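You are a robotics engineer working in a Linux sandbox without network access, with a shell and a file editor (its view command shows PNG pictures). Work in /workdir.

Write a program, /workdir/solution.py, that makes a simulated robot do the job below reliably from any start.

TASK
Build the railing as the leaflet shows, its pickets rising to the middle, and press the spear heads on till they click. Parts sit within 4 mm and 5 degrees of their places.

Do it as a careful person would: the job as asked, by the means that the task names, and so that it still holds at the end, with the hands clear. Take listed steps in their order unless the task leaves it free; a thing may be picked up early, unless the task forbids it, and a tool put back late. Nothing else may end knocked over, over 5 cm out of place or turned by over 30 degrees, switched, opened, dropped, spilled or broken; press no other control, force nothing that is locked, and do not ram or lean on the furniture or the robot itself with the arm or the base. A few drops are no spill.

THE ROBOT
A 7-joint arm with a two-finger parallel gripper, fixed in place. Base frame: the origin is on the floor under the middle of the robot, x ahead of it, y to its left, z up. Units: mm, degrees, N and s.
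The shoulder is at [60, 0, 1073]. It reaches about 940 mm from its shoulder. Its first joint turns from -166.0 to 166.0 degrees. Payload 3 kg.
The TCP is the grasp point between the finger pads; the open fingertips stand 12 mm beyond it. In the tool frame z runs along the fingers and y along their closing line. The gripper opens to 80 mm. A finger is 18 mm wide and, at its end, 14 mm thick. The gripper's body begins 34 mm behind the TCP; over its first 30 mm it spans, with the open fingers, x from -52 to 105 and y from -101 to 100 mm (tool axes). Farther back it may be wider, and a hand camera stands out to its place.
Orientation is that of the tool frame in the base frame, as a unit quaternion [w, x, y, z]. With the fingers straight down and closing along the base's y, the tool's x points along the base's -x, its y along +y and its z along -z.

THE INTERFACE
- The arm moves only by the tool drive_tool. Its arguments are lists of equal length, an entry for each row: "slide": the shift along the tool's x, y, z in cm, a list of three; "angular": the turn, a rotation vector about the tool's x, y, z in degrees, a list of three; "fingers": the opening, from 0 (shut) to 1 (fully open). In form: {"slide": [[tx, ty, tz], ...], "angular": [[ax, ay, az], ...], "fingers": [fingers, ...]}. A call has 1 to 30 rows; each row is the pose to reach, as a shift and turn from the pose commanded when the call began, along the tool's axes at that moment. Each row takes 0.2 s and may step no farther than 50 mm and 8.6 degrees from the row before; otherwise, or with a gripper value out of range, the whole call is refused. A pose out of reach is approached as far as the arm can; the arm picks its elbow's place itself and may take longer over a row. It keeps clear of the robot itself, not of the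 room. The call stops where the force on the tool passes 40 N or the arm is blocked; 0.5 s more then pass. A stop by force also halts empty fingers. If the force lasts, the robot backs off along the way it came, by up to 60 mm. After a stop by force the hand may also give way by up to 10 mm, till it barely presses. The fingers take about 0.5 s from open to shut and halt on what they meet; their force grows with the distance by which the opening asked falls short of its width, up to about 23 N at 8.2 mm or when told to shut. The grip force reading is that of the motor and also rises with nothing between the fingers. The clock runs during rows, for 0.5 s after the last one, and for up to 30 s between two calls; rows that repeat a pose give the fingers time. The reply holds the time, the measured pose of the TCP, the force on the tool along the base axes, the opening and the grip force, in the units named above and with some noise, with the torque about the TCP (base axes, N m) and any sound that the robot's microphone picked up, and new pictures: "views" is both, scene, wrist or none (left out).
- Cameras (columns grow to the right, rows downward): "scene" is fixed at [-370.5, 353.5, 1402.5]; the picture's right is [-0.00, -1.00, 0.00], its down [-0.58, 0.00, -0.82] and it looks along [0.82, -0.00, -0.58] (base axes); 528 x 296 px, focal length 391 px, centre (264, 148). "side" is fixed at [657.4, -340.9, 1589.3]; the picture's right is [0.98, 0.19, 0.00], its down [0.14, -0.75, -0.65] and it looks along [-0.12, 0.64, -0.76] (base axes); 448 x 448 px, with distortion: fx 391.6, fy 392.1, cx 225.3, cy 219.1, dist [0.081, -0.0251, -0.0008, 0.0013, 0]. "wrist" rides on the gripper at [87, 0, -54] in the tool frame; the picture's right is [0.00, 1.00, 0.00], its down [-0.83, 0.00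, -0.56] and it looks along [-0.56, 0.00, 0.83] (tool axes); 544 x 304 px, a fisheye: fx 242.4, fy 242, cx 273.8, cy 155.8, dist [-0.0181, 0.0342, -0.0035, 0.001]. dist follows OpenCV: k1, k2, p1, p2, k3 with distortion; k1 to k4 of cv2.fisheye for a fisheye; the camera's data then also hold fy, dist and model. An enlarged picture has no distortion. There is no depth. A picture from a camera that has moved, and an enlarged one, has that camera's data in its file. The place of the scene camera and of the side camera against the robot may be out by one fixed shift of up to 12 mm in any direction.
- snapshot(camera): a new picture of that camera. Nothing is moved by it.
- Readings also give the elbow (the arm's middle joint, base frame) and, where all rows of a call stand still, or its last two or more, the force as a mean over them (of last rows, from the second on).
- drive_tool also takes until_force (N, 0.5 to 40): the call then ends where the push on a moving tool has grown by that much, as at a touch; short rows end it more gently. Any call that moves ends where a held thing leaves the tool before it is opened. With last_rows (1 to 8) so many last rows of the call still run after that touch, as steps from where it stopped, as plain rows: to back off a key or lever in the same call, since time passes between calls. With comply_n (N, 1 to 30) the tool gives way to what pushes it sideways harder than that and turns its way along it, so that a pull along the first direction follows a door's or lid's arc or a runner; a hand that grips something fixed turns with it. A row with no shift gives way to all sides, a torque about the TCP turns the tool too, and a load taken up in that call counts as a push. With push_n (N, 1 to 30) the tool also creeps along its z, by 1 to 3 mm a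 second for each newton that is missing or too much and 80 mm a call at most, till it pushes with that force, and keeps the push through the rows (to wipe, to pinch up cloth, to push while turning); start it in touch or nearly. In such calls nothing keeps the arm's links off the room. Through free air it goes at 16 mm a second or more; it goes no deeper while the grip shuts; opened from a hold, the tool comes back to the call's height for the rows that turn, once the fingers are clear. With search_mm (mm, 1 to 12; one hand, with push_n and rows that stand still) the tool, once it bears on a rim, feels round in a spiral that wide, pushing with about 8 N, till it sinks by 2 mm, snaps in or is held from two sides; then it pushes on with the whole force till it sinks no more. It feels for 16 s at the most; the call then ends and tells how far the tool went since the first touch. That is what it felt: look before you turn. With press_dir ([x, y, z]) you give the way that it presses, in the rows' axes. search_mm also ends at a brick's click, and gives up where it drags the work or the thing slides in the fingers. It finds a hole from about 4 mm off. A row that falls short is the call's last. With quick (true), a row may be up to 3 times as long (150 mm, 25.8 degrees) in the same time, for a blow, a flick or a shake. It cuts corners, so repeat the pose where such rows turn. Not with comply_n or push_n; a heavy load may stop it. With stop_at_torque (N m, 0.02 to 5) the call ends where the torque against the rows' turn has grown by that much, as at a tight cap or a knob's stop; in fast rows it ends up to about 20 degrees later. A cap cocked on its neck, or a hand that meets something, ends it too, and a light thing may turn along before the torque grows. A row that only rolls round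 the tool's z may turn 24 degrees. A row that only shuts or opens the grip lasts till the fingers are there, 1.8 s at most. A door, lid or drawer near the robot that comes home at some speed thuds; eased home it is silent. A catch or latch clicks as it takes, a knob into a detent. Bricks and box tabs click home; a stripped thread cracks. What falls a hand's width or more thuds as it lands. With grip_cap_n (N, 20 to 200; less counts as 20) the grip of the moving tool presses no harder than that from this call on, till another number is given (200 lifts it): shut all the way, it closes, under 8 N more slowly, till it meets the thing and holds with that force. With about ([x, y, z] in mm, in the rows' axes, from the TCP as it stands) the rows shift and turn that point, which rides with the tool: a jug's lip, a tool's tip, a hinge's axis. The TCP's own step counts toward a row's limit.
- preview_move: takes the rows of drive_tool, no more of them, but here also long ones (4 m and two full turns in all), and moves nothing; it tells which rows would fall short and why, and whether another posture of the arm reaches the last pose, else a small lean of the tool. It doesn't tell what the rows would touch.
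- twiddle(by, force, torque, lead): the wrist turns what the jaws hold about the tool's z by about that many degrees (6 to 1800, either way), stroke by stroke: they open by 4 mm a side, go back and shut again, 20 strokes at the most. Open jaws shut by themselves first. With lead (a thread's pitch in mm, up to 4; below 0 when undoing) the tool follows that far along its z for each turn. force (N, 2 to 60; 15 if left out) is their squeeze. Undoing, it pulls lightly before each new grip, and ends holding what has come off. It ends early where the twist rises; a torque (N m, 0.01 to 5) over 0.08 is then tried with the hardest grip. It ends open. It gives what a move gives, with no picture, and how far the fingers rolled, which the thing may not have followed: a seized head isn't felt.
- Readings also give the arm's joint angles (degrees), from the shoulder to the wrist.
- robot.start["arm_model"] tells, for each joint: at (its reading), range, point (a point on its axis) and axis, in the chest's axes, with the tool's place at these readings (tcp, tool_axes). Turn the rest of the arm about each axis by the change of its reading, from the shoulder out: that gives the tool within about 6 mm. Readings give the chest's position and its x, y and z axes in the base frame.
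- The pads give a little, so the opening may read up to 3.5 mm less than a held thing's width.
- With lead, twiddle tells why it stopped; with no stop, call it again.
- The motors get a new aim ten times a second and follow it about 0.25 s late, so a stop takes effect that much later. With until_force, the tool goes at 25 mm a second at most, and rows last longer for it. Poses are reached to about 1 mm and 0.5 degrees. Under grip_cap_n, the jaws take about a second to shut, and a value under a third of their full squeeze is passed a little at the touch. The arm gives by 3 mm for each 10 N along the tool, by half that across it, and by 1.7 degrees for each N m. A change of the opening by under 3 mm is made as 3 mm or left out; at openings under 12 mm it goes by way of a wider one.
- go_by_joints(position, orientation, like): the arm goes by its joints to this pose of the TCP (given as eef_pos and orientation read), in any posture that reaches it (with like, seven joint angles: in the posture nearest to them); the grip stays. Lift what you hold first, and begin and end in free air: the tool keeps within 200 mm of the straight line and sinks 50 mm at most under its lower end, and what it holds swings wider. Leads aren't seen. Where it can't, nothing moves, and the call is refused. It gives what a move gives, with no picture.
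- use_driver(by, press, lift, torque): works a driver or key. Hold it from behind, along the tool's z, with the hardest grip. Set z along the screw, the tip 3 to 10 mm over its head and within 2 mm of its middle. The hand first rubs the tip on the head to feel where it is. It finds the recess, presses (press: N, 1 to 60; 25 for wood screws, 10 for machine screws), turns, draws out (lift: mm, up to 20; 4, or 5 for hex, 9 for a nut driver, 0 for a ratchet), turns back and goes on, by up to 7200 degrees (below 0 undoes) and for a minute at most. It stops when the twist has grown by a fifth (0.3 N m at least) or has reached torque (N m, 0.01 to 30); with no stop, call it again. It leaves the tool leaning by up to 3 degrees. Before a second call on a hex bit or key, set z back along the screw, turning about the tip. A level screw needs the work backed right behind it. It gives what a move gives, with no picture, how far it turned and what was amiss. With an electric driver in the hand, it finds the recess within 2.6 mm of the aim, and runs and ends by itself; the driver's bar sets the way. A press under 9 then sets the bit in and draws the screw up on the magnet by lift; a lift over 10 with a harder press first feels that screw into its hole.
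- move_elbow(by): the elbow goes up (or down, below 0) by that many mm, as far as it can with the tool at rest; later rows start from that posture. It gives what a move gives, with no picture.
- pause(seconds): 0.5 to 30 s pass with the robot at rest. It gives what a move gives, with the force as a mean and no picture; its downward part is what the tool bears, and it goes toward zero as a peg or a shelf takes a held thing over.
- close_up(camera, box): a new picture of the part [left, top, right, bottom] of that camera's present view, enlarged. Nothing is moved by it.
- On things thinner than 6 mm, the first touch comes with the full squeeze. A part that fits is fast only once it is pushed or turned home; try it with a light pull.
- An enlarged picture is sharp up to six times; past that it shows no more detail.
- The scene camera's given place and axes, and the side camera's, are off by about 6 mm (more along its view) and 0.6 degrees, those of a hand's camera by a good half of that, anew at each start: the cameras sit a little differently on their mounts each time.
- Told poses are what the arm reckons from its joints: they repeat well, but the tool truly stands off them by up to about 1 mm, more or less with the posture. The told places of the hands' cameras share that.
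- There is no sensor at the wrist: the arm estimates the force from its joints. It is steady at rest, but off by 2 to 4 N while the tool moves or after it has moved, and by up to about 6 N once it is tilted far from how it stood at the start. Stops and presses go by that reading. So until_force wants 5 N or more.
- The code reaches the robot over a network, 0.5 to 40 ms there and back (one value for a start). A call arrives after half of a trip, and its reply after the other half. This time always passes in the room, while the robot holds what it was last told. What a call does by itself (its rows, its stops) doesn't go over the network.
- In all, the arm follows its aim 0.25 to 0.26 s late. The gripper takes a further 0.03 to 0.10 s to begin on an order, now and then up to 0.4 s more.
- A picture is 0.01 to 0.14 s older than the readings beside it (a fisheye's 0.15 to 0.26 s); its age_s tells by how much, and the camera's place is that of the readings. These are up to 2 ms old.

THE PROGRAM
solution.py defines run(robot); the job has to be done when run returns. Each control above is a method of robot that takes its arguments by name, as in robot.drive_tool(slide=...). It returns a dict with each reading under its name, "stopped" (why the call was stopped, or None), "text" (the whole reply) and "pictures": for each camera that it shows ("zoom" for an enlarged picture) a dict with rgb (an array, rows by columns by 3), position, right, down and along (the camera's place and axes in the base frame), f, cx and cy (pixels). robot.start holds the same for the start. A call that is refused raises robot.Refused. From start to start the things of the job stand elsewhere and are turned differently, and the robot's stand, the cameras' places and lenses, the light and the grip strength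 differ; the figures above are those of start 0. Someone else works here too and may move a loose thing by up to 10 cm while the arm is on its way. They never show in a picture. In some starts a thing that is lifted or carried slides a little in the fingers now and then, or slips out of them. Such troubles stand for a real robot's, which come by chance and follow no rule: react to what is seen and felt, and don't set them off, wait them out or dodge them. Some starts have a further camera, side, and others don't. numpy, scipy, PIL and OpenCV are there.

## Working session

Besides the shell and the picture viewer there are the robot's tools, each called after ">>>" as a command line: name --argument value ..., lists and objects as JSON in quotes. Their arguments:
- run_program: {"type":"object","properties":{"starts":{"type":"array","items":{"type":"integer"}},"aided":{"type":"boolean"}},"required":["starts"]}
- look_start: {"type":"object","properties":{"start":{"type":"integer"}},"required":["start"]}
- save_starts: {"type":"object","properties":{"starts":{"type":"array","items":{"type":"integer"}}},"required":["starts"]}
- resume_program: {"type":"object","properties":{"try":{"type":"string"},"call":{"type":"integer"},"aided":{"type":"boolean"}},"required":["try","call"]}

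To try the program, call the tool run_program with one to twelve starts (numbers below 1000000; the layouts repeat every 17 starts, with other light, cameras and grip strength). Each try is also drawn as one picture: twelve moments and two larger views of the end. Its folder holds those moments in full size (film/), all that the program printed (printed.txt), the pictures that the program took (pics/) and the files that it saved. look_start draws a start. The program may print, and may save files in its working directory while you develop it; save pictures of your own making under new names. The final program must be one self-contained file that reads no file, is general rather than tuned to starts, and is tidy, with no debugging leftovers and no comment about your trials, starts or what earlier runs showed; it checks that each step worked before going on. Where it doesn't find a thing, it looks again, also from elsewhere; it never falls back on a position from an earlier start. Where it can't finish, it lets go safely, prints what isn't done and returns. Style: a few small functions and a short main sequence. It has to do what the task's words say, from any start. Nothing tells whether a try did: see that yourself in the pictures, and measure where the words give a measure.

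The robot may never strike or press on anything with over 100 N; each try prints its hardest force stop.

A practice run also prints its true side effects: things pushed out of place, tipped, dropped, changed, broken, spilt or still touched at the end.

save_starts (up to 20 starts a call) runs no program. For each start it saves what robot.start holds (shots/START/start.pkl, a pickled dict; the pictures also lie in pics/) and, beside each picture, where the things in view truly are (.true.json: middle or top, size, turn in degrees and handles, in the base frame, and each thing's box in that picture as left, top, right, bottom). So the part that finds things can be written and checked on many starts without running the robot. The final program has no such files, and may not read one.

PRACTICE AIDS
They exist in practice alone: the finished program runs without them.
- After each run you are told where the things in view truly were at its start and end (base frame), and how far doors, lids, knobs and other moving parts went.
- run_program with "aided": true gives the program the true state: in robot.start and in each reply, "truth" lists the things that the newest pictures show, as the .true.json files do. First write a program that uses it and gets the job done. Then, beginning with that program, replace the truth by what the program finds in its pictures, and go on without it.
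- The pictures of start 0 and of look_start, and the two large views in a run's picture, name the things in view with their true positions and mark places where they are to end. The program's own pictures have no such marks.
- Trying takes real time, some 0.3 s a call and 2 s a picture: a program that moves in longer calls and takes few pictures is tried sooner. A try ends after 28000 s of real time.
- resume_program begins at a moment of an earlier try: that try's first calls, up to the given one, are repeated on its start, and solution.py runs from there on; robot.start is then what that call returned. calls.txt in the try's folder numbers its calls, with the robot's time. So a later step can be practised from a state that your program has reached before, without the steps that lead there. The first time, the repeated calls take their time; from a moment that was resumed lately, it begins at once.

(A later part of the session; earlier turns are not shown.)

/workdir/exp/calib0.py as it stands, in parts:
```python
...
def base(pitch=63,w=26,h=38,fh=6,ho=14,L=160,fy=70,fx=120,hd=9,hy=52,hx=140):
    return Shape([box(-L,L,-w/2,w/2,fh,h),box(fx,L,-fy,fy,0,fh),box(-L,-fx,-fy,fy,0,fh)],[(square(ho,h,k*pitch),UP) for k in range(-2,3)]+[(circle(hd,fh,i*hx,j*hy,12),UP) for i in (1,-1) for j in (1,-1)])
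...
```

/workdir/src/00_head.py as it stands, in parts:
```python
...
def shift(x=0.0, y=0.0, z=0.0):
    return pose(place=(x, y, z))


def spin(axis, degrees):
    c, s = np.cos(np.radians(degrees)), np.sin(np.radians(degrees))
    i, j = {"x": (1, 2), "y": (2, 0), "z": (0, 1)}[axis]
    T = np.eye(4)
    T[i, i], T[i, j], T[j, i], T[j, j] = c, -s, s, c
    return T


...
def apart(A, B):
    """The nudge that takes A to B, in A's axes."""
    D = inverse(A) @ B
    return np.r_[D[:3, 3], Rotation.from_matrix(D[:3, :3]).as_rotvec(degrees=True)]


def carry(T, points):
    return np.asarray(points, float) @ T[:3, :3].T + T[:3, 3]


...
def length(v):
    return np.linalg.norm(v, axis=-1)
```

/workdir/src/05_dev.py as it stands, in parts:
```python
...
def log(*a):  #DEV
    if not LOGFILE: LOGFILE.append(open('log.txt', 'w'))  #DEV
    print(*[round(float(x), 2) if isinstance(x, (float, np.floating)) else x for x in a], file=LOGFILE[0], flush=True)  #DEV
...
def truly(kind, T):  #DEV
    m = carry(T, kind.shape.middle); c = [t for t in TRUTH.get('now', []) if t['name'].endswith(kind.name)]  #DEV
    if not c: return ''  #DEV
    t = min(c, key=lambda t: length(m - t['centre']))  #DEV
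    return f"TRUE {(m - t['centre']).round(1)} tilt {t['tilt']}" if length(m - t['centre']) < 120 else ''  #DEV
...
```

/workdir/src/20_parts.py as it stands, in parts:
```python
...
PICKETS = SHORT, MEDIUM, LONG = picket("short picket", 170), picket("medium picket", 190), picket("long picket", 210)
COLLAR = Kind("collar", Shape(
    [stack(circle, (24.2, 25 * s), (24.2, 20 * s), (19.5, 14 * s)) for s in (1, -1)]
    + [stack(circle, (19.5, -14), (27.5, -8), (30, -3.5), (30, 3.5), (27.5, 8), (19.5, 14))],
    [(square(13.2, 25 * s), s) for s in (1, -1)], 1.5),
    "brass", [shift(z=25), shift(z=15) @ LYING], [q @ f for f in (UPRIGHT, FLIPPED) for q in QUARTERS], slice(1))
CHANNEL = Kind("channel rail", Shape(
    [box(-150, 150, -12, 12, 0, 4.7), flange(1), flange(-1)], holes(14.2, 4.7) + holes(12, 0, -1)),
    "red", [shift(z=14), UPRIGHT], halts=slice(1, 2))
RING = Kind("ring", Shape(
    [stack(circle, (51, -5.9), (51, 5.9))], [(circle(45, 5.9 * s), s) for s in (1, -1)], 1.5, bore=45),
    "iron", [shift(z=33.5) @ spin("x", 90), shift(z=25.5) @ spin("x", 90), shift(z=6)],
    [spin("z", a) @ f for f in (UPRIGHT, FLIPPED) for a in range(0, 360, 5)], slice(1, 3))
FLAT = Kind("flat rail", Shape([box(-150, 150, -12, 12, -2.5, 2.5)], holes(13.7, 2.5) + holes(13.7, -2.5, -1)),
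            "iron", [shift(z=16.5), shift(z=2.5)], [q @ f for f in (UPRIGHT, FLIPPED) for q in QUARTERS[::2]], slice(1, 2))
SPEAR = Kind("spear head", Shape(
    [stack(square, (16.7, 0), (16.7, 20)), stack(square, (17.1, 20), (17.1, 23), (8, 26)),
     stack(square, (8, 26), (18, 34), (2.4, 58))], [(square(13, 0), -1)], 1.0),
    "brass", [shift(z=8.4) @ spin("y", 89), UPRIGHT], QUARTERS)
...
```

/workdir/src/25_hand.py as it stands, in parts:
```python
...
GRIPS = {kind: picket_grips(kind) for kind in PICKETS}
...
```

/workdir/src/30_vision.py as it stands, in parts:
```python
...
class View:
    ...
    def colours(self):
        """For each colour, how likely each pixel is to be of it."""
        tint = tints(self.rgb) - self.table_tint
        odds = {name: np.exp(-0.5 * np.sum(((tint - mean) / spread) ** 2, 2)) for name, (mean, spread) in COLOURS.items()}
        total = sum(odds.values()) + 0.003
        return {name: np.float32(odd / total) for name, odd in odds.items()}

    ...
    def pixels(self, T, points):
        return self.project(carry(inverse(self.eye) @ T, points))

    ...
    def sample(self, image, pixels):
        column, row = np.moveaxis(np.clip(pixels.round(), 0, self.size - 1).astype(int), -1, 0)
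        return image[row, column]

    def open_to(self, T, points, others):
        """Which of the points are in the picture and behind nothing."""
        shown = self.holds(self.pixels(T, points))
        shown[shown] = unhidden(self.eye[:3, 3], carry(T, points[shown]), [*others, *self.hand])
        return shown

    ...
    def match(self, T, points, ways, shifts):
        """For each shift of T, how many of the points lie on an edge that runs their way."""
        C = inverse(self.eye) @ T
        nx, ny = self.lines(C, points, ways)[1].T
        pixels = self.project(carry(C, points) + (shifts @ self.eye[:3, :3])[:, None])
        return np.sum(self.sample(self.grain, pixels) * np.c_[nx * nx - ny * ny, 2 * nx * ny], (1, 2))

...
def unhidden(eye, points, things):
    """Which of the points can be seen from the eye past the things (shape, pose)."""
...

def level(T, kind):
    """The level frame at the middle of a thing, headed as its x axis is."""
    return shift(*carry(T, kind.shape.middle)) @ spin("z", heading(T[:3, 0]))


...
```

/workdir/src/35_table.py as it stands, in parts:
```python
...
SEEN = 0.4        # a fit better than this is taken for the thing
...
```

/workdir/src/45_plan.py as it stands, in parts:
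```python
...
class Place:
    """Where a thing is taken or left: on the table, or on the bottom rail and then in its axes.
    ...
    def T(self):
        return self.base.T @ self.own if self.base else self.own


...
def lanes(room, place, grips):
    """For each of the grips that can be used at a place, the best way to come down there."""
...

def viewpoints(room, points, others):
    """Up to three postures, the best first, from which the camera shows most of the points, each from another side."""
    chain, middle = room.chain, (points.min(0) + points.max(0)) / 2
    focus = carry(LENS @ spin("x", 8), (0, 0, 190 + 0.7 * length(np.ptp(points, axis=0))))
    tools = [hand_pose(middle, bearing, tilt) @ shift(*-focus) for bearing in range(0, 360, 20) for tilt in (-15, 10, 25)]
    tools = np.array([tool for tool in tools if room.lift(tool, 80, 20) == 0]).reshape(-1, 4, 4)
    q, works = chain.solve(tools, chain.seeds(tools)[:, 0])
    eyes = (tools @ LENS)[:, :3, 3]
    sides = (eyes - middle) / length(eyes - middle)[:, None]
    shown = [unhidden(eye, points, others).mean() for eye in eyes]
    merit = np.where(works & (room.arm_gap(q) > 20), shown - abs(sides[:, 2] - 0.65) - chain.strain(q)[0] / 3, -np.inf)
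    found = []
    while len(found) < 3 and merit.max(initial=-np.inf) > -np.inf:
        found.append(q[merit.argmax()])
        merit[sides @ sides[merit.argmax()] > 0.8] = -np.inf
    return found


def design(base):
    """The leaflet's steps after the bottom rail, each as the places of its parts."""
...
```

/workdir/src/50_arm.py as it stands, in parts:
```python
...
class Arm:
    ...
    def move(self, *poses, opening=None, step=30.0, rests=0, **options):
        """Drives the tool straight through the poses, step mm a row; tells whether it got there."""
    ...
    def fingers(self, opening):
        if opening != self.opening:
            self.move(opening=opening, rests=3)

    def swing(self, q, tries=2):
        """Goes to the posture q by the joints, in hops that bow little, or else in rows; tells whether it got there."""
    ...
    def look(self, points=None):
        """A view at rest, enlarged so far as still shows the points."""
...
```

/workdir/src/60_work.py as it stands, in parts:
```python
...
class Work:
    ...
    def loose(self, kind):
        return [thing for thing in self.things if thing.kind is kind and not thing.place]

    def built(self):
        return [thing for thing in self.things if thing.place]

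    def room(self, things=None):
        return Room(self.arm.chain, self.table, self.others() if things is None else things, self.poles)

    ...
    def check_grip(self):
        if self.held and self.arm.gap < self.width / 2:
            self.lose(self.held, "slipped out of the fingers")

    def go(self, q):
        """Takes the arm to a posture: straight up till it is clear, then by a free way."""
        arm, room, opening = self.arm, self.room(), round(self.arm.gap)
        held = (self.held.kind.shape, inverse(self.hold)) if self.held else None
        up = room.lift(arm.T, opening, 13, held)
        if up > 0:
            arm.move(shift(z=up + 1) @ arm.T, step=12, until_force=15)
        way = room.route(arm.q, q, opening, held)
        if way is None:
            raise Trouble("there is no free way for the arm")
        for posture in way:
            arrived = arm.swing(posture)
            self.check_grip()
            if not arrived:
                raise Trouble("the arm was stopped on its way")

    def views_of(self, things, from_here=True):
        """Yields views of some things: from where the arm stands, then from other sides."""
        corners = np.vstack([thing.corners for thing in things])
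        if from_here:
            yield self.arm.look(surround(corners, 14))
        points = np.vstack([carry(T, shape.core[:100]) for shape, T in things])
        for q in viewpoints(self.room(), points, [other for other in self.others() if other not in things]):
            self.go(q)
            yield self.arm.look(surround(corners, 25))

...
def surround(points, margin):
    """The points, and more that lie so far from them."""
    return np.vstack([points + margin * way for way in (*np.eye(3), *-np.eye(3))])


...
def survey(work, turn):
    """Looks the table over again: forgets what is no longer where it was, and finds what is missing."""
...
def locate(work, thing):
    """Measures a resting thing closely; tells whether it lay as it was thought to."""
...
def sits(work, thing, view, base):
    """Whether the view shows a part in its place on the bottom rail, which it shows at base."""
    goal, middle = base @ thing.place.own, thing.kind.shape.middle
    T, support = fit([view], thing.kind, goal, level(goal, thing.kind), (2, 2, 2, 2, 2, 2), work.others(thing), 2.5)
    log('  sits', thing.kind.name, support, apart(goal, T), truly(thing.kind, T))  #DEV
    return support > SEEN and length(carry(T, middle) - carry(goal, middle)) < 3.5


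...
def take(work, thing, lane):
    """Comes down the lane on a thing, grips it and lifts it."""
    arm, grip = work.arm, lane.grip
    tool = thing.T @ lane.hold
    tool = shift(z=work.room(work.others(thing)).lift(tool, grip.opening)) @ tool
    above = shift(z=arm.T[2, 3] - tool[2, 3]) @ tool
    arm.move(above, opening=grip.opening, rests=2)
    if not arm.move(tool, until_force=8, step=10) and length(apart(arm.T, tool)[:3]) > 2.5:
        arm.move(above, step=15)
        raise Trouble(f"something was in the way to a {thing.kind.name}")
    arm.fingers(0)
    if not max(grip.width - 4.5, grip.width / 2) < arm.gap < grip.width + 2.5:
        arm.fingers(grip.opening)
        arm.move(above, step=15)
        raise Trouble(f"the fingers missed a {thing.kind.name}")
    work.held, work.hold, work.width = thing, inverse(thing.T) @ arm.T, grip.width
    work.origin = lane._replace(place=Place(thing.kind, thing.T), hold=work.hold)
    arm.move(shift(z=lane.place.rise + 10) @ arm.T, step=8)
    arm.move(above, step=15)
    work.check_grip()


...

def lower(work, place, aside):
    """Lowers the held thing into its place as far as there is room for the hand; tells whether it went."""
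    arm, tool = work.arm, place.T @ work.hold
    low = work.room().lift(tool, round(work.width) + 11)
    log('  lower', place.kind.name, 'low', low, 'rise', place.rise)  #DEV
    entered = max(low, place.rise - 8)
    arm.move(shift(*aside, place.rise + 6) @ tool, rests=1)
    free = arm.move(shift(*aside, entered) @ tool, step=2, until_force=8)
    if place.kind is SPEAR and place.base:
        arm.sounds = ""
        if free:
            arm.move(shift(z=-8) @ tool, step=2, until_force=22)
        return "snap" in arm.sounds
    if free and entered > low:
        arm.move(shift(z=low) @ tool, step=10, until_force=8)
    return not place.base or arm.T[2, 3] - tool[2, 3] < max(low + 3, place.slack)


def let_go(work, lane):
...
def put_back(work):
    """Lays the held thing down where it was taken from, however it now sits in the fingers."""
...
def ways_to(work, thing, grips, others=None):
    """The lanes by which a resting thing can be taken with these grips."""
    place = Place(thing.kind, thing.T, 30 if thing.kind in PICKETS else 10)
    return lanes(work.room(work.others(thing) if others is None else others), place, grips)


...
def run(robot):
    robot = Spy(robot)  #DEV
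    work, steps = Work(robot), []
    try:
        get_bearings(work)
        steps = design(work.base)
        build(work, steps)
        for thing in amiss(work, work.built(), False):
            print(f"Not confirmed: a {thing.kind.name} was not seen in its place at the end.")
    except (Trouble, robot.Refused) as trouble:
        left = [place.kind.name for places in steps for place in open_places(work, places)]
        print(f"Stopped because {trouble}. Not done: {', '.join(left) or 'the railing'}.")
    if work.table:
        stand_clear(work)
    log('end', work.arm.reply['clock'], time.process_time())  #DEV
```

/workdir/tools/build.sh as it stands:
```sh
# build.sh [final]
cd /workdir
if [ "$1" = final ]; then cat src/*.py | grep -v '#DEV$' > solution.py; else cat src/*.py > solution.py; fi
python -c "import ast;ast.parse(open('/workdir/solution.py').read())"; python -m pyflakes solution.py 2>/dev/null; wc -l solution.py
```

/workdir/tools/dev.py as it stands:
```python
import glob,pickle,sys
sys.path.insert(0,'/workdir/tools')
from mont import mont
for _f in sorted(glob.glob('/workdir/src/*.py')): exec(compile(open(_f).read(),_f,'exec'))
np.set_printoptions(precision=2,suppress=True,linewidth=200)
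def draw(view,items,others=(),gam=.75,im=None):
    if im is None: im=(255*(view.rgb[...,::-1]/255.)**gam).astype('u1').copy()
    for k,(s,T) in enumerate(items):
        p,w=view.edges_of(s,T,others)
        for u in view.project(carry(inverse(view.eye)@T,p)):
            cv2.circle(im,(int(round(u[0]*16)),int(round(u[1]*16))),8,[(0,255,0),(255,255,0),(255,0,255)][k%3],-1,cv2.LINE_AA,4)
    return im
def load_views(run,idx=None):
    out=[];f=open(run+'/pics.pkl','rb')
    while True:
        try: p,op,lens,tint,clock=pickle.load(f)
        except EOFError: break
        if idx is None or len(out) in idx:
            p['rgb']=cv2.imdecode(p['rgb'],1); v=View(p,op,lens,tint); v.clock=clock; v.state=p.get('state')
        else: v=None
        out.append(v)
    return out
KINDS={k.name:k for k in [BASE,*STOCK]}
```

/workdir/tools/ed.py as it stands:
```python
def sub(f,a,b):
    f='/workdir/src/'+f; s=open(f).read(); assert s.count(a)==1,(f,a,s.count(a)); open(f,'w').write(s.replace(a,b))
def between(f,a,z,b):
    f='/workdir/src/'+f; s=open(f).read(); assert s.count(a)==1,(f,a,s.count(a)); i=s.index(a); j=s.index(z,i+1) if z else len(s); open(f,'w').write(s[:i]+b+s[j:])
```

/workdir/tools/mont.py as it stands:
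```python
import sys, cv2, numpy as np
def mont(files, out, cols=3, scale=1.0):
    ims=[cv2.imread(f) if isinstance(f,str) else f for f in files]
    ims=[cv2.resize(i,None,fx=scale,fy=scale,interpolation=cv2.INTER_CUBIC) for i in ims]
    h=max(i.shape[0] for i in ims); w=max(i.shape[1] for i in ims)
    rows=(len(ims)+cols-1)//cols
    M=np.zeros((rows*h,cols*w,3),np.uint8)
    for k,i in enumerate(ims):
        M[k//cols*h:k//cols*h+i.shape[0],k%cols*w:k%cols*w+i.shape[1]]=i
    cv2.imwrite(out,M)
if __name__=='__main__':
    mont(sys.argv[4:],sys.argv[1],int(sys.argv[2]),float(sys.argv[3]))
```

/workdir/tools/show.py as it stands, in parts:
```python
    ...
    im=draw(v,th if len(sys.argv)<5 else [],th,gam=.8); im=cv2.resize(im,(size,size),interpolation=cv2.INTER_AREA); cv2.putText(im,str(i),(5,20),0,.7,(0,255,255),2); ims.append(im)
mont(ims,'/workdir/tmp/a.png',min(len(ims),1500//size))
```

```bash
cd /workdir; export OMP_NUM_THREADS=1 OPENBLAS_NUM_THREADS=1; cat > exp/r2.py <<'E'
exec(open('/workdir/tools/dev.py').read())
def groove(view, T, others):
    rims = np.array([(x, y, 8.2) for x in range(-150, 151, 3) for y in (-12, 12)])
    rims = rims[view.open_to(T, rims, others)]
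    outward = np.sign(rims * (0, 1, 0))
    red = view.colours["red"]
    ys=np.arange(-4, 4.01, 0.1)
    sc=[sum(-np.sign(out) * view.sample(red, view.pixels(T @ shift(y=y), rims + out * outward)).sum() for out in (-1.2, -0.8, -0.4, 0.4, 0.8, 1.2))/3/max(len(rims),1) for y in ys]
    return ys[np.argmax(sc)], max(sc), len(rims)
for run in sys.argv[1:]:
    idx={};last=None
    for l in open(run+'/log.txt'):
        if l.startswith('   pic'): last=int(l.split()[1])
        if l.startswith('  lower ring') and 'rise 0' not in l: idx[last]=float(l.split()[3])
    if not idx: continue
    vs=load_views(run,list(idx)); line=run[-2:]
    for i,low in idx.items():
        v=vs[i]; th=[(KINDS[n],v.tool@inverse(v.state['hold']) if h else T,h,p) for n,T,h,p in v.state['things']]
        R=[t[1] for t in th if t[2]][0]; k=[j for j,t in enumerate(th) if t[0] is CHANNEL][0]; C=th[k][1]; n=C[:3,1]
        others=[(t[0].shape,t[1]) for j,t in enumerate(th) if j!=k]
        y,s,m=groove(v,C,others); T=C@shift(y=y)
        tr=v.state['truth']; r=min([t for t in tr if 'ring' in t['name']],key=lambda t:length(R[:3,3]-t['centre'])); c=[t for t in tr if 'channel' in t['name']]
        if not c: continue
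        c=c[0]; nt=spin('z',c['yaw'])[:3,1]; nt*=np.sign(nt@n)
        true=(np.array(r['centre'])-c['centre'])@nt; est=(R[:3,3]-C[:3,3])@n; est2=(R[:3,3]-T[:3,3])@T[:3,1]
        line+=f" | base {true-est:+.1f} chan {true-est2:+.1f} s{s:.2f} n{m}"
    print(line,flush=True)
E
timeout 550 python exp/r2.py runs/016_start59 runs/016_start6[01] runs/017_start6[3-79] runs/017_start7[01]
```

```text
59 | base +1.1 chan +0.8 s0.71 n54 | base +0.7 chan +0.2 s0.58 n75 | base +0.7 chan -0.1 s0.68 n109 | base +0.3 chan +0.1 s0.65 n125
60 | base +1.5 chan +1.1 s0.69 n58 | base +1.2 chan +0.8 s0.92 n62 | base -0.4 chan -0.6 s0.69 n96 | base -0.8 chan -1.0 s0.94 n88
61 | base -0.4 chan -1.1 s0.90 n86 | base +0.2 chan +0.3 s0.67 n60 | base -0.4 chan -0.4 s0.70 n96 | base -0.5 chan -0.6 s0.86 n66
63 | base -2.3 chan -1.3 s0.57 n59 | base -1.6 chan -1.0 s0.87 n81 | base -1.9 chan -0.8 s0.77 n64 | base -2.6 chan -1.6 s0.61 n89 | base -4.3 chan -3.1 s0.00 n1
64 | base +0.3 chan -0.0 s0.68 n109 | base +0.8 chan +0.2 s0.90 n76 | base +0.7 chan +0.3 s0.70 n91 | base +1.2 chan +0.5 s0.90 n84
65 | base -0.4 chan -0.1 s0.74 n101 | base -1.6 chan -1.1 s0.95 n70 | base -0.7 chan -0.5 s0.68 n90 | base -1.1 chan -0.7 s0.93 n80
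66 | base -0.2 chan -0.2 s0.90 n88 | base -0.2 chan +0.3 s0.63 n62 | base +0.4 chan +0.6 s0.83 n66 | base +0.1 chan +0.0 s0.68 n96
67 | base +0.7 chan +0.3 s0.62 n67 | base +0.2 chan -0.2 s0.63 n76 | base +0.1 chan +0.0 s0.59 n101 | base +1.1 chan +0.5 s0.82 n102
69 | base +0.1 chan +0.5 s0.89 n80 | base +0.1 chan +0.5 s0.65 n88 | base -0.5 chan -0.5 s0.63 n53 | base -1.0 chan -0.7 s0.85 n58
70 | base +1.3 chan +0.4 s0.66 n121 | base +0.6 chan -0.1 s0.77 n75 | base +0.7 chan -0.1 s0.67 n87 | base +0.2 chan -0.2 s0.83 n81
71 | base -0.3 chan -1.0 s0.66 n51 | base +0.1 chan -0.7 s0.92 n53 | base +0.1 chan -0.2 s0.71 n84 | base +0.1 chan -0.1 s0.92 n78
```

```bash
cd /workdir; python - <<'E'
import glob,re,collections
import numpy as np
def nums(s): return np.array([float(x) for x in re.findall(r'-?\d+\.?\d*(?:e-?\d+)?',s)])
S=collections.defaultdict(list)
for d in sorted(glob.glob('runs/01[67]_*/log.txt')):
    prev='';here=False
    for l in open(d):
        if l.startswith('  lower'): here=True; npic=0
        if l.startswith('   pic') and here:
            npic+=1
            if npic>1: here=False
        if l.startswith('  sits'):
            kind=re.match(r'  sits ([a-z ]+) ',l).group(1).split()[-1 if 'picket' in l else 0]
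            v=nums(l.split('TRUE')[0]); tr=nums(l.split('TRUE')[1]) if 'TRUE' in l else None
            ok=tr is None or np.linalg.norm(tr[:3])<8
            S[kind,here,ok if tr is not None else None].append((v[0],np.linalg.norm(v[1:4])))
for k in sorted(S,key=str):
    a=np.array(S[k]); print(k,len(a),np.percentile(a[:,0],[0,5,25,50,75,100]).round(2),'off',np.percentile(a[:,1],[50,95,100]).round(1))
E
```

```text
('channel', False, np.True_) 22 [0.52 0.54 0.6  0.63 0.67 0.74] off [0.7 1.4 1.4]
('channel', True, np.True_) 12 [0.5  0.51 0.54 0.56 0.58 0.74] off [0.9 1.3 1.4]
('collar', False, np.True_) 67 [0.3  0.66 0.72 0.75 0.8  0.99] off [0.7 1.3 1.7]
('collar', True, np.True_) 40 [0.71 0.72 0.77 0.79 0.81 0.85] off [0.7 1.2 1.3]
('flat', False, np.True_) 21 [0.51 0.52 0.64 0.67 0.75 0.84] off [1.1 1.8 1.9]
('flat', True, np.True_) 11 [0.68 0.69 0.72 0.76 0.8  0.86] off [1.3 1.6 1.7]
('picket', False, np.True_) 143 [0.   0.   0.7  0.8  0.88 0.97] off [0.4 1.  1.8]
('picket', True, np.True_) 80 [0.56 0.91 0.94 0.96 0.97 0.99] off [0.8 1.4 1.6]
('ring', False, np.False_) 6 [0.   0.01 0.04 0.05 0.08 0.1 ] off [1.  1.7 1.9]
('ring', False, np.True_) 97 [0.   0.   0.49 0.59 0.67 0.96] off [1.4 2.9 3. ]
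('ring', True, np.False_) 2 [0.   0.03 0.14 0.28 0.42 0.56] off [0.1 0.2 0.2]
('ring', True, np.True_) 47 [0.49 0.57 0.66 0.78 0.87 0.94] off [0.9 1.8 1.9]
('spear', False, None) 53 [0.6  0.67 0.71 0.76 0.79 0.88] off [0.7 1.2 1.4]
('spear', False, np.False_) 28 [0.65 0.67 0.71 0.74 0.79 0.82] off [0.7 1.1 1.2]
('spear', False, np.True_) 20 [0.64 0.65 0.68 0.74 0.77 0.88] off [0.8 1.1 1.2]
('spear', True, None) 34 [0.   0.82 0.89 0.95 0.96 0.98] off [0.8 1.4 1.5]
('spear', True, np.False_) 9 [0.85 0.87 0.95 0.97 0.97 0.98] off [0.7 1.9 2.3]
('spear', True, np.True_) 11 [0.86 0.87 0.91 0.95 0.96 0.97] off [0.8 1.7 2.1]
```

```bash
cd /workdir; for d in runs/016_start59 runs/016_start6[01] runs/017_start6[3-79] runs/017_start7[01]; do echo -n "${d: -2}: "; awk '/^   pic/{p=$2} /sits ring/{ if ($3<0.42) printf "r%s:%s ", p, $3} /sits .*picket/{ if ($4<0.42) printf "p%s:%s ", p, $4} /sits collar/{ if ($3<0.42) printf "c%s:%s ", p, $3} /sits spear/{ if ($4<0.42) printf "s%s:%s ", p, $4}' $d/log.txt; echo; done
```

```text
59: p102:0.0 
60: r68:0.4 r68:0.32 p96:0.0 p96:0.38 c96:0.3 
61: p125:0.17 
63: r72:0.09 r73:0.04 r74:0.0 r87:0.0 r88:0.1 r89:0.04 r90:0.06 
64: 
65: r68:0.41 s117:0.0 
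66: p110:0.0 r110:0.41 
67: p116:0.0 p116:0.0 r116:0.0 r116:0.0 r116:0.0 r116:0.0 
69: 
70: 
71: p37:0.26 p37:0.3 p176:0.0 p176:0.0 p176:0.0 p176:0.0 r176:0.0 r176:0.0 r176:0.0 r176:0.0 
```

```bash
cd /workdir; export OMP_NUM_THREADS=1 OPENBLAS_NUM_THREADS=1; rm -f tmp/a.png; python - <<'E'
exec(open('/workdir/tools/dev.py').read())
ims=[]
for run,i in [('017_start67',116),('017_start71',176),('017_start71',37),('016_start60',68),('016_start60',96),('017_start66',110)]:
    v=load_views('runs/'+run,[i])[i]; th=[(KINDS[n].shape,T) for n,T,h,p in v.state['things'] if p]
    im=draw(v,th,th,gam=.8); im=cv2.resize(im,(500,500),interpolation=cv2.INTER_AREA); cv2.putText(im,run[-2:]+' '+str(i),(5,20),0,.7,(0,255,255),2); ims.append(im)
mont(ims,'/workdir/tmp/a.png',3)
E
```

```text
(no output)
```

View /workdir/tmp/a.png

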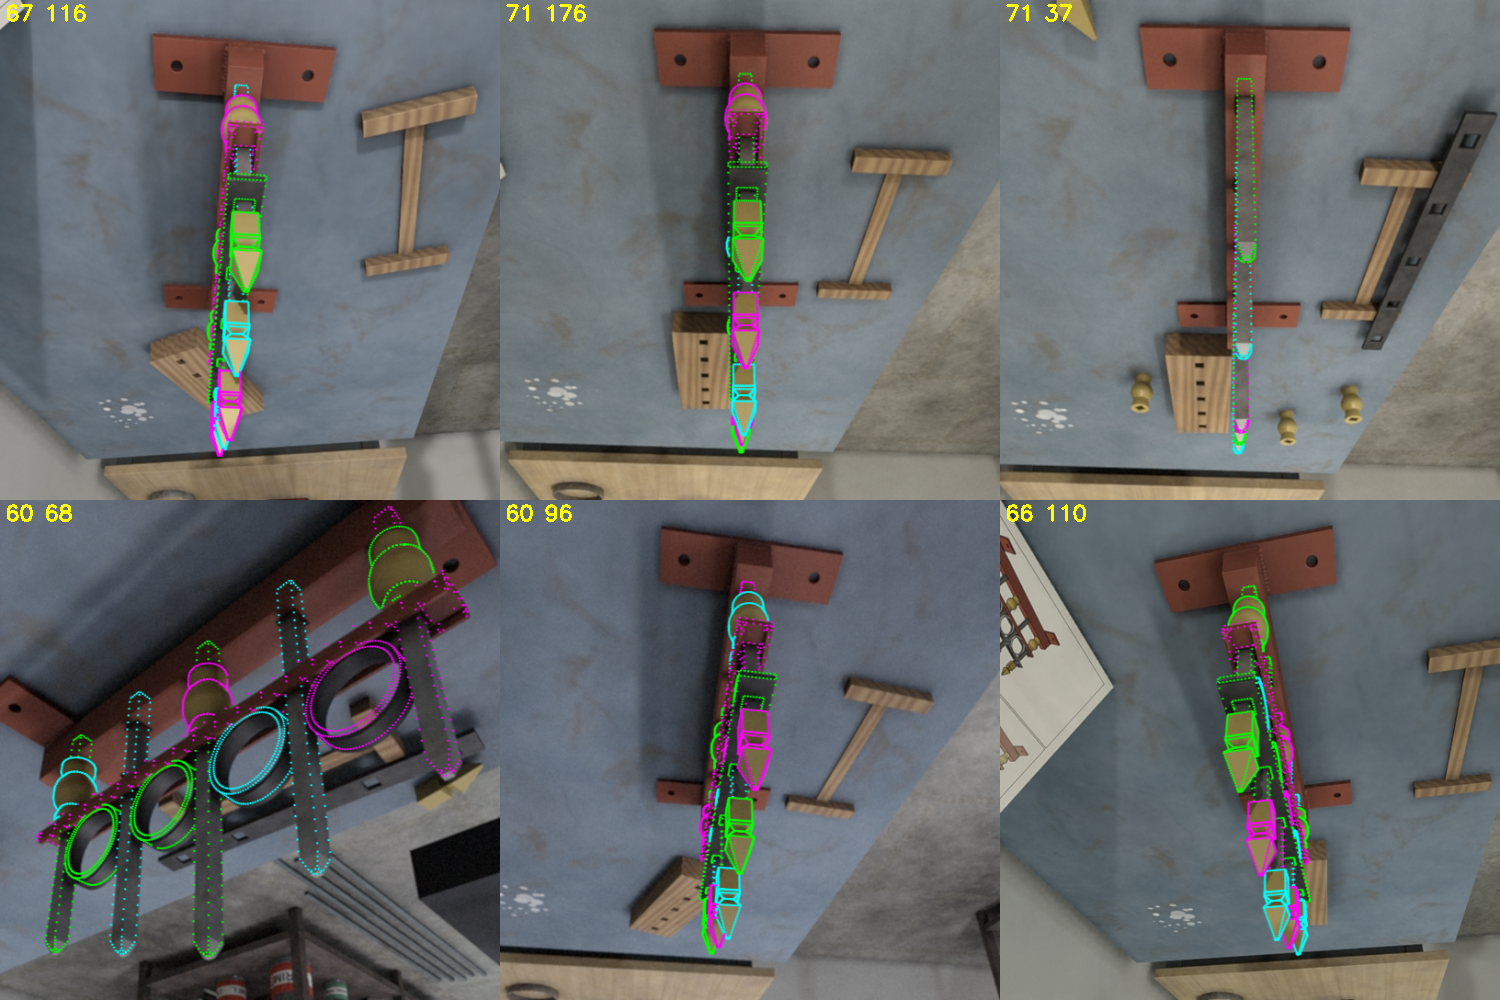

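```bash
cd /workdir; export OMP_NUM_THREADS=1 OPENBLAS_NUM_THREADS=1; python - <<'E'
exec(open('/workdir/tools/ed.py').read())
# groove
sub('30_vision.py','''def level(T, kind):''','''def turned_aside(view, T, others):
    """The channel rail's pose, shifted across till its colour ends at both its rims."""
    rims = np.array([(x, y, 8.2) for x in range(-150, 151, 3) for y in (-12, 12)])
    rims = rims[view.open_to(T, rims, others)]

    def score(U):
        return sum(np.sign(inward) * view.sample(view.colours["red"], view.pixels(U, rims * (1, 1 - inward / 12, 1))).sum()
                   for inward in (-1.2, -0.8, -0.4, 0.4, 0.8, 1.2))

    return max((T @ shift(y=y) for y in sorted(np.arange(-35, 36) / 10, key=abs)), key=score)


def level(T, kind):'''.replace('turned_aside','shifted_by_rims'))
sub('60_work.py','''def lower(work, place, aside):''','''def centre_on_groove(work, place):
    """Moves a ring that hangs just over the channel rail to the middle of its groove."""
    arm, channel = work.arm, next(thing for thing in work.built() if thing.kind is CHANNEL)
    view = arm.look(surround(carry(place.T, RING.shape.corners), 12))
    work.held.T = arm.T @ inverse(work.hold)
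    groove = shifted_by_rims(view, channel.T, [thing for thing in work.things if thing is not channel])
    log('  groove', apart(channel.T, groove)[1], 'ring', apart(groove, work.held.T)[1], 'tilt', work.held.T[2, 2], truly(RING, work.held.T))  #DEV
    arm.move(shift(*-apart(groove, work.held.T)[1] * groove[:3, 1]) @ arm.T, rests=1)


def lower(work, place, aside):''')
sub('60_work.py','''        arm.move(shift(z=low) @ tool, step=10, until_force=8)
''','''        arm.move(shift(z=low) @ tool, step=10, until_force=8)
    if place.kind is RING and place.base:
        centre_on_groove(work, place)
''')
sub('60_work.py','''    return support > SEEN and length(carry(T, middle)''','''    return support > (0.25 if thing.kind is RING else SEEN) and length(carry(T, middle)''')
# viewpoints with mutual hiding
sub('60_work.py','''        points = np.vstack([carry(T, shape.core[:100]) for shape, T in things])
        for q in viewpoints(self.room(), points, [other for other in self.others() if other not in things]):''','''        points = np.vstack([carry(T, shape.points[::1 + len(shape.points) // 60]) for shape, T in things])
        for q in viewpoints(self.room(), points, self.others()):''')
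sub('45_plan.py','''    shown = [unhidden(eye, points, others).mean() for eye in eyes]
''','''    shown = np.array([unhidden(eye, points, things).sum() for eye in eyes])
    shown = shown / shown.max(initial=1)
''')
sub('45_plan.py','def viewpoints(room, points, others):','def viewpoints(room, points, things):')
E
cat > src/70_dev.py <<'E'
def mess(work):  #DEV
    arm = work.arm; rng = np.random.default_rng(int(work.base.T[:2, 3] @ (1000, 10)) % 100000)  #DEV
    for kind in [PICKETS[rng.integers(3)], COLLAR, RING, SPEAR, (CHANNEL, FLAT)[rng.integers(2)], PICKETS[rng.integers(3)], RING]:  #DEV
        try:  #DEV
            things = work.loose(kind); rng.shuffle(things)  #DEV
            for thing in things:  #DEV
                picks = ways_to(work, thing, GRIPS[kind])  #DEV
                if picks: break  #DEV
            else: continue  #DEV
            lane = min(picks.values(), key=lambda lane: lane.cost); work.go(lane.q); locate(work, thing)  #DEV
            DROPS[kind] = rng; take(work, thing, lane)  #DEV
            work.go(min(lanes(work.room(), Place(SHORT, work.base.T @ shift(rng.uniform(-128, 128), 0, 12), 26, 12), GRIPS[SHORT][:1] + GRIPS[SHORT][5:7]).values(), key=lambda l: l.cost).q)  #DEV
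            put_back(work)  #DEV
        except (Trouble, ValueError) as t:  #DEV
            log('TROUBLE', t); DROPS.clear()  #DEV
            if work.held: put_back(work)  #DEV
    survey(work, 0)  #DEV
DROPS = {}  #DEV
def inject(work, tool=None, q=None):  #DEV
    arm = work.arm; rng = DROPS.get(work.held.kind) if work.held else None  #DEV
    if rng is None or (q is None and rng.random() < 0.5): return  #DEV
    del DROPS[work.held.kind]  #DEV
    if q is None: arm.move(shift(z=rng.uniform(20, max(25, min(100, tool[2, 3] - arm.T[2, 3])))) @ arm.T, step=8)  #DEV
    else: arm.swing(arm.q + (q - arm.q) * rng.uniform(0.03, 0.5))  #DEV
    T = arm.T @ inverse(work.hold); log('INJECT', work.held.kind.name, 'lift' if q is None else 'carry', carry(T, work.held.kind.shape.middle), 'from', work.origin.place.T[:3, 3])  #DEV
    arm.fingers(round(work.width) + 6); arm.robot.pause(seconds=0.5); arm.fingers(0); work.check_grip()  #DEV
E
python - <<'E'
exec(open('/workdir/tools/ed.py').read())
sub('60_work.py','''    arm.move(shift(z=lane.place.rise + 10) @ arm.T, step=8)
''','''    inject(work, tool=above)  #DEV
    arm.move(shift(z=lane.place.rise + 10) @ arm.T, step=8)
''')
sub('60_work.py','''        for posture in way:
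''','''        for posture in way:
            if posture is way[-1]: inject(self, q=posture)  #DEV
''')
sub('60_work.py','''        steps = design(work.base)
''','''        if MODE == 'mess': return mess(work)  #DEV
        steps = design(work.base)
''')
E
echo "MODE = 'mess'  #DEV" > src/06_mode.py; bash tools/build.sh
```

```text
1565 solution.py
```

>>> run_program --starts '[17,18,19,21,22,23,25,26,28,30,31,33]' --aided true

```text
start 17: the simulator could not run this start; take another

start 18: the simulator could not run this start; take another

start 19: the program ran to its end; ended at 226 s after 141 calls; force stops 0; side effects: none; picture: runs/018_start19/film.png
truly, at the start (base frame, mm): bottom rail middle [544.0, 551.0, 759.0], turned 45.0 degrees; short picket middle [256.0, 716.0, 830.0], turned -53.0 degrees; medium picket middle [332.0, 616.0, 840.0], turned -53.0 degrees; long picket middle [231.0, 750.0, 850.0], turned -53.0 degrees; medium picket middle [281.0, 683.0, 840.0], turned -53.0 degrees; short picket middle [307.0, 649.0, 830.0], turned -53.0 degrees; cast collar middle [384.0, 745.0, 765.0], turned 14.0 degrees; cast collar middle [174.0, 589.0, 765.0], turned -109.0 degrees; cast collar middle [137.0, 852.0, 765.0], turned 158.0 degrees; channel rail middle [401.0, 404.0, 759.0], turned -41.0 degrees; flat rail middle [364.0, 362.0, 756.0], turned -41.0 degrees; iron ring middle [720.0, 289.0, 774.0], turned -48.0 degrees; iron ring middle [761.0, 326.0, 774.0], turned -48.0 degrees; iron ring middle [775.0, 226.0, 774.0], turned -48.0 degrees; iron ring middle [817.0, 263.0, 774.0], turned -48.0 degrees; spear head middle [618.0, 168.0, 749.0], turned 136.0 degrees
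truly, at the end (base frame, mm): bottom rail middle [544.0, 551.0, 759.0], turned 45.0 degrees; short picket middle [256.0, 716.0, 830.0], turned -53.0 degrees; medium picket middle [332.0, 616.0, 840.0], turned -53.0 degrees; long picket middle [231.0, 750.0, 850.0], turned -53.0 degrees; medium picket middle [281.0, 683.0, 840.0], turned -53.0 degrees; short picket middle [307.0, 649.0, 830.0], turned -55.0 degrees; cast collar middle [384.0, 745.0, 765.0], turned 14.0 degrees; cast collar middle [174.0, 589.0, 765.0], turned -109.0 degrees; cast collar middle [137.0, 852.0, 765.0], turned 158.0 degrees; channel rail middle [401.0, 404.0, 759.0], turned -41.0 degrees; flat rail middle [363.0, 361.0, 756.0], turned -41.0 degrees; iron ring middle [720.0, 289.0, 774.0], turned -48.0 degrees; iron ring middle [717.0, 453.0, 766.0], turned -61.0 degrees; iron ring middle [775.0, 226.0, 774.0], turned -48.0 degrees; iron ring middle [750.0, 462.0, 746.0], turned -10.0 degrees; spear head middle [622.0, 164.0, 749.0], turned 136.0 degrees

start 21: the program ran to its end; ended at 234 s after 141 calls; force stops 1, the hardest at 40 N; side effects: none; picture: runs/018_start21/film.png
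truly, at the start (base frame, mm): bottom rail middle [385.0, 489.0, 759.0], turned -41.0 degrees; short picket middle [166.0, 741.0, 830.0], turned -24.0 degrees; medium picket middle [281.0, 689.0, 840.0], turned -24.0 degrees; long picket middle [128.0, 758.0, 850.0], turned -24.0 degrees; medium picket middle [204.0, 723.0, 840.0], turned -24.0 degrees; short picket middle [243.0, 706.0, 830.0], turned -24.0 degrees; cast collar middle [125.0, 540.0, 765.0], turned 43.0 degrees; cast collar middle [178.0, 581.0, 765.0], turned 170.0 degrees; cast collar middle [422.0, 658.0, 765.0], turned -36.0 degrees; channel rail middle [287.0, 389.0, 759.0], turned -40.0 degrees; flat rail middle [251.0, 346.0, 756.0], turned -40.0 degrees; iron ring middle [584.0, 236.0, 774.0], turned -10.0 degrees; iron ring middle [594.0, 291.0, 774.0], turned -10.0 degrees; iron ring middle [667.0, 222.0, 774.0], turned -10.0 degrees; iron ring middle [677.0, 277.0, 774.0], turned -10.0 degrees; spear head middle [696.0, 98.0, 749.0], turned 48.0 degrees
truly, at the end (base frame, mm): bottom rail middle [385.0, 489.0, 759.0], turned -41.0 degrees; short picket middle [166.0, 741.0, 830.0], turned -24.0 degrees; medium picket middle [281.0, 689.0, 840.0], turned -24.0 degrees; long picket middle [128.0, 758.0, 850.0], turned -24.0 degrees; medium picket middle [204.0, 723.0, 840.0], turned -24.0 degrees; short picket middle [243.0, 707.0, 830.0], turned -24.0 degrees; cast collar middle [160.0, 547.0, 765.0], turned 32.0 degrees; cast collar middle [178.0, 581.0, 765.0], turned 170.0 degrees; cast collar middle [422.0, 658.0, 765.0], turned -36.0 degrees; channel rail middle [284.0, 386.0, 759.0], turned -40.0 degrees; flat rail middle [251.0, 346.0, 756.0], turned -40.0 degrees; iron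 ring middle [584.0, 236.0, 774.0], turned -10.0 degrees; iron ring middle [599.0, 316.0, 755.0], turned -21.0 degrees; iron ring middle [667.0, 222.0, 774.0], turned -10.0 degrees; iron ring middle [677.0, 277.0, 774.0], turned -11.0 degrees; spear head middle [696.0, 98.0, 749.0], turned 48.0 degrees

start 22: the simulator could not run this start; take another

start 23: the simulator could not run this start; take another

start 25: the program ran to its end; ended at 267 s after 155 calls; force stops 0; side effects: none; picture: runs/018_start25/film.png
truly, at the start (base frame, mm): bottom rail middle [386.0, 490.0, 759.0], turned -49.0 degrees; short picket middle [229.0, 838.0, 830.0], turned -45.0 degrees; medium picket middle [318.0, 749.0, 840.0], turned -45.0 degrees; long picket middle [199.0, 868.0, 850.0], turned -45.0 degrees; medium picket middle [258.0, 808.0, 840.0], turned -45.0 degrees; short picket middle [288.0, 779.0, 830.0], turned -45.0 degrees; cast collar middle [156.0, 779.0, 765.0], turned 95.0 degrees; cast collar middle [207.0, 644.0, 765.0], turned -54.0 degrees; cast collar middle [70.0, 562.0, 765.0], turned 148.0 degrees; channel rail middle [237.0, 461.0, 759.0], turned -46.0 degrees; flat rail middle [196.0, 422.0, 756.0], turned -46.0 degrees; iron ring middle [604.0, 395.0, 774.0], turned -67.0 degrees; iron ring middle [656.0, 417.0, 774.0], turned -67.0 degrees; iron ring middle [637.0, 318.0, 774.0], turned -67.0 degrees; iron ring middle [688.0, 339.0, 774.0], turned -67.0 degrees; spear head middle [477.0, 265.0, 749.0], turned 21.0 degrees
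truly, at the end (base frame, mm): bottom rail middle [386.0, 490.0, 759.0], turned -49.0 degrees; short picket middle [229.0, 838.0, 830.0], turned -45.0 degrees; medium picket middle [318.0, 749.0, 840.0], turned -45.0 degrees; long picket middle [199.0, 868.0, 850.0], turned -45.0 degrees; medium picket middle [258.0, 808.0, 840.0], turned -45.0 degrees; short picket middle [298.0, 737.0, 780.0], turned -74.0 degrees; cast collar middle [156.0, 779.0, 765.0], turned 95.0 degrees; cast collar middle [207.0, 644.0, 765.0], turned -54.0 degrees; cast collar middle [39.0, 621.0, 755.0], turned 149.0 degrees; channel rail middle [322.0, 463.0, 751.0], turned -47.0 degrees; flat rail middle [196.0, 422.0, 756.0], turned -46.0 degrees; iron ring middle [604.0, 395.0, 774.0], turned -68.0 degrees; iron ring middle [656.0, 417.0, 774.0], turned -67.0 degrees; iron ring middle [575.0, 410.0, 766.0], turned -91.0 degrees; iron ring middle [709.0, 360.0, 754.0], turned -60.0 degrees; spear head middle [477.0, 265.0, 749.0], turned 21.0 degrees

start 26: the simulator could not run this start; take another

start 28: the program ran to its end; ended at 250 s after 151 calls; force stops 0; side effects: none; picture: runs/018_start28/film.png
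truly, at the start (base frame, mm): bottom rail middle [558.0, 582.0, 759.0], turned -137.0 degrees; short picket middle [315.0, 710.0, 830.0], turned -58.0 degrees; medium picket middle [383.0, 603.0, 840.0], turned -58.0 degrees; long picket middle [293.0, 745.0, 850.0], turned -58.0 degrees; medium picket middle [338.0, 674.0, 840.0], turned -58.0 degrees; short picket middle [360.0, 639.0, 830.0], turned -58.0 degrees; cast collar middle [188.0, 626.0, 765.0], turned -72.0 degrees; cast collar middle [277.0, 546.0, 765.0], turned 16.0 degrees; cast collar middle [433.0, 744.0, 765.0], turned 77.0 degrees; channel rail middle [467.0, 374.0, 759.0], turned -47.0 degrees; flat rail middle [426.0, 336.0, 756.0], turned -47.0 degrees; iron ring middle [757.0, 307.0, 774.0], turned -45.0 degrees; iron ring middle [796.0, 346.0, 774.0], turned -45.0 degrees; iron ring middle [816.0, 247.0, 774.0], turned -45.0 degrees; iron ring middle [856.0, 287.0, 774.0], turned -45.0 degrees; spear head middle [623.0, 98.0, 749.0], turned 137.0 degrees
truly, at the end (base frame, mm): bottom rail middle [558.0, 582.0, 759.0], turned -137.0 degrees; short picket middle [546.0, 491.0, 768.0], turned -47.0 degrees; medium picket middle [383.0, 603.0, 840.0], turned -58.0 degrees; long picket middle [293.0, 745.0, 850.0], turned -58.0 degrees; medium picket middle [338.0, 674.0, 840.0], turned -58.0 degrees; short picket middle [424.0, 439.0, 771.0], turned 43.0 degrees; cast collar middle [188.0, 626.0, 765.0], turned -72.0 degrees; cast collar middle [318.0, 566.0, 755.0], turned 55.0 degrees; cast collar middle [433.0, 744.0, 765.0], turned 77.0 degrees; channel rail middle [515.0, 429.0, 771.0], turned -65.0 degrees; flat rail middle [422.0, 332.0, 756.0], turned -44.0 degrees; iron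 ring middle [673.0, 423.0, 746.0], turned -26.0 degrees; iron ring middle [796.0, 346.0, 774.0], turned -45.0 degrees; iron ring middle [833.0, 263.0, 760.0], turned -44.0 degrees; iron ring middle [856.0, 287.0, 774.0], turned -45.0 degrees; spear head middle [623.0, 98.0, 749.0], turned 137.0 degrees

start 30: the simulator could not run this start; take another

start 31: the program ran to its end; ended at 260 s after 145 calls; force stops 0; side effects: none; picture: runs/018_start31/film.png
truly, at the start (base frame, mm): bottom rail middle [436.0, 618.0, 759.0], turned 41.0 degrees; short picket middle [101.0, 638.0, 830.0], turned -58.0 degrees; medium picket middle [168.0, 531.0, 840.0], turned -58.0 degrees; long picket middle [79.0, 674.0, 850.0], turned -58.0 degrees; medium picket middle [124.0, 603.0, 840.0], turned -58.0 degrees; short picket middle [146.0, 567.0, 830.0], turned -58.0 degrees; cast collar middle [242.0, 740.0, 765.0], turned 111.0 degrees; cast collar middle [5.0, 554.0, 765.0], turned 55.0 degrees; cast collar middle [246.0, 815.0, 765.0], turned -141.0 degrees; channel rail middle [334.0, 413.0, 759.0], turned -37.0 degrees; flat rail middle [300.0, 369.0, 756.0], turned -37.0 degrees; iron ring middle [546.0, 249.0, 774.0], turned -62.0 degrees; iron ring middle [596.0, 275.0, 774.0], turned -62.0 degrees; iron ring middle [586.0, 175.0, 774.0], turned -62.0 degrees; iron ring middle [635.0, 201.0, 774.0], turned -62.0 degrees; spear head middle [544.0, 550.0, 749.0], turned -1.0 degrees
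truly, at the end (base frame, mm): bottom rail middle [436.0, 618.0, 759.0], turned 41.0 degrees; short picket middle [335.0, 709.0, 745.0], turned -64.0 degrees; medium picket middle [168.0, 531.0, 840.0], turned -58.0 degrees; long picket middle [79.0, 674.0, 850.0], turned -58.0 degrees; medium picket middle [124.0, 603.0, 840.0], turned -58.0 degrees; short picket middle [146.0, 567.0, 830.0], turned -58.0 degrees; cast collar middle [242.0, 740.0, 765.0], turned 111.0 degrees; cast collar middle [5.0, 554.0, 765.0], turned 55.0 degrees; cast collar middle [191.0, 780.0, 765.0], turned -140.0 degrees; channel rail middle [334.0, 413.0, 759.0], turned -37.0 degrees; flat rail middle [322.0, 424.0, 766.0], turned -41.0 degrees; iron ring middle [546.0, 249.0, 774.0], turned -62.0 degrees; iron ring middle [467.0, 638.0, 804.0], turned -48.0 degrees; iron ring middle [586.0, 175.0, 774.0], turned -62.0 degrees; iron ring middle [546.0, 366.0, 766.0], turned -56.0 degrees; spear head middle [544.0, 550.0, 749.0], turned -1.0 degrees

start 33: the program ran to its end; ended at 243 s after 144 calls; force stops 0; side effects: none; picture: runs/018_start33/film.png
truly, at the start (base frame, mm): bottom rail middle [649.0, 69.0, 759.0], turned -104.0 degrees; short picket middle [715.0, 413.0, 830.0], turned -71.0 degrees; medium picket middle [756.0, 294.0, 840.0], turned -71.0 degrees; long picket middle [702.0, 453.0, 850.0], turned -71.0 degrees; medium picket middle [729.0, 373.0, 840.0], turned -71.0 degrees; short picket middle [743.0, 334.0, 830.0], turned -71.0 degrees; cast collar middle [456.0, 299.0, 765.0], turned 133.0 degrees; cast collar middle [583.0, 393.0, 765.0], turned 15.0 degrees; cast collar middle [732.0, 573.0, 765.0], turned -94.0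 degrees; channel rail middle [496.0, 84.0, 759.0], turned -86.0 degrees; flat rail middle [440.0, 80.0, 756.0], turned -86.0 degrees; iron ring middle [663.0, -251.0, 774.0], turned -95.0 degrees; iron ring middle [719.0, -256.0, 774.0], turned -95.0 degrees; iron ring middle [655.0, -334.0, 774.0], turned -95.0 degrees; iron ring middle [711.0, -339.0, 774.0], turned -95.0 degrees; spear head middle [457.0, -205.0, 749.0], turned -110.0 degrees
truly, at the end (base frame, mm): bottom rail middle [649.0, 69.0, 759.0], turned -104.0 degrees; short picket middle [715.0, 413.0, 830.0], turned -71.0 degrees; medium picket middle [756.0, 294.0, 840.0], turned -71.0 degrees; long picket middle [716.0, 364.0, 878.0], turned -76.0 degrees; medium picket middle [732.0, 374.0, 840.0], turned -71.0 degrees; short picket middle [743.0, 334.0, 830.0], turned -71.0 degrees; cast collar middle [456.0, 299.0, 765.0], turned 133.0 degrees; cast collar middle [583.0, 393.0, 765.0], turned 15.0 degrees; cast collar middle [632.0, -6.0, 793.0], turned 170.0 degrees; channel rail middle [496.0, 84.0, 759.0], turned -86.0 degrees; flat rail middle [440.0, 80.0, 756.0], turned -86.0 degrees; iron ring middle [663.0, -251.0, 774.0], turned -95.0 degrees; iron ring middle [724.0, -183.0, 766.0], turned -78.0 degrees; iron ring middle [631.0, -331.0, 755.0], turned -97.0 degrees; iron ring middle [711.0, -339.0, 774.0], turned -95.0 degrees; spear head middle [515.0, -167.0, 749.0], turned -98.0 degrees
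```

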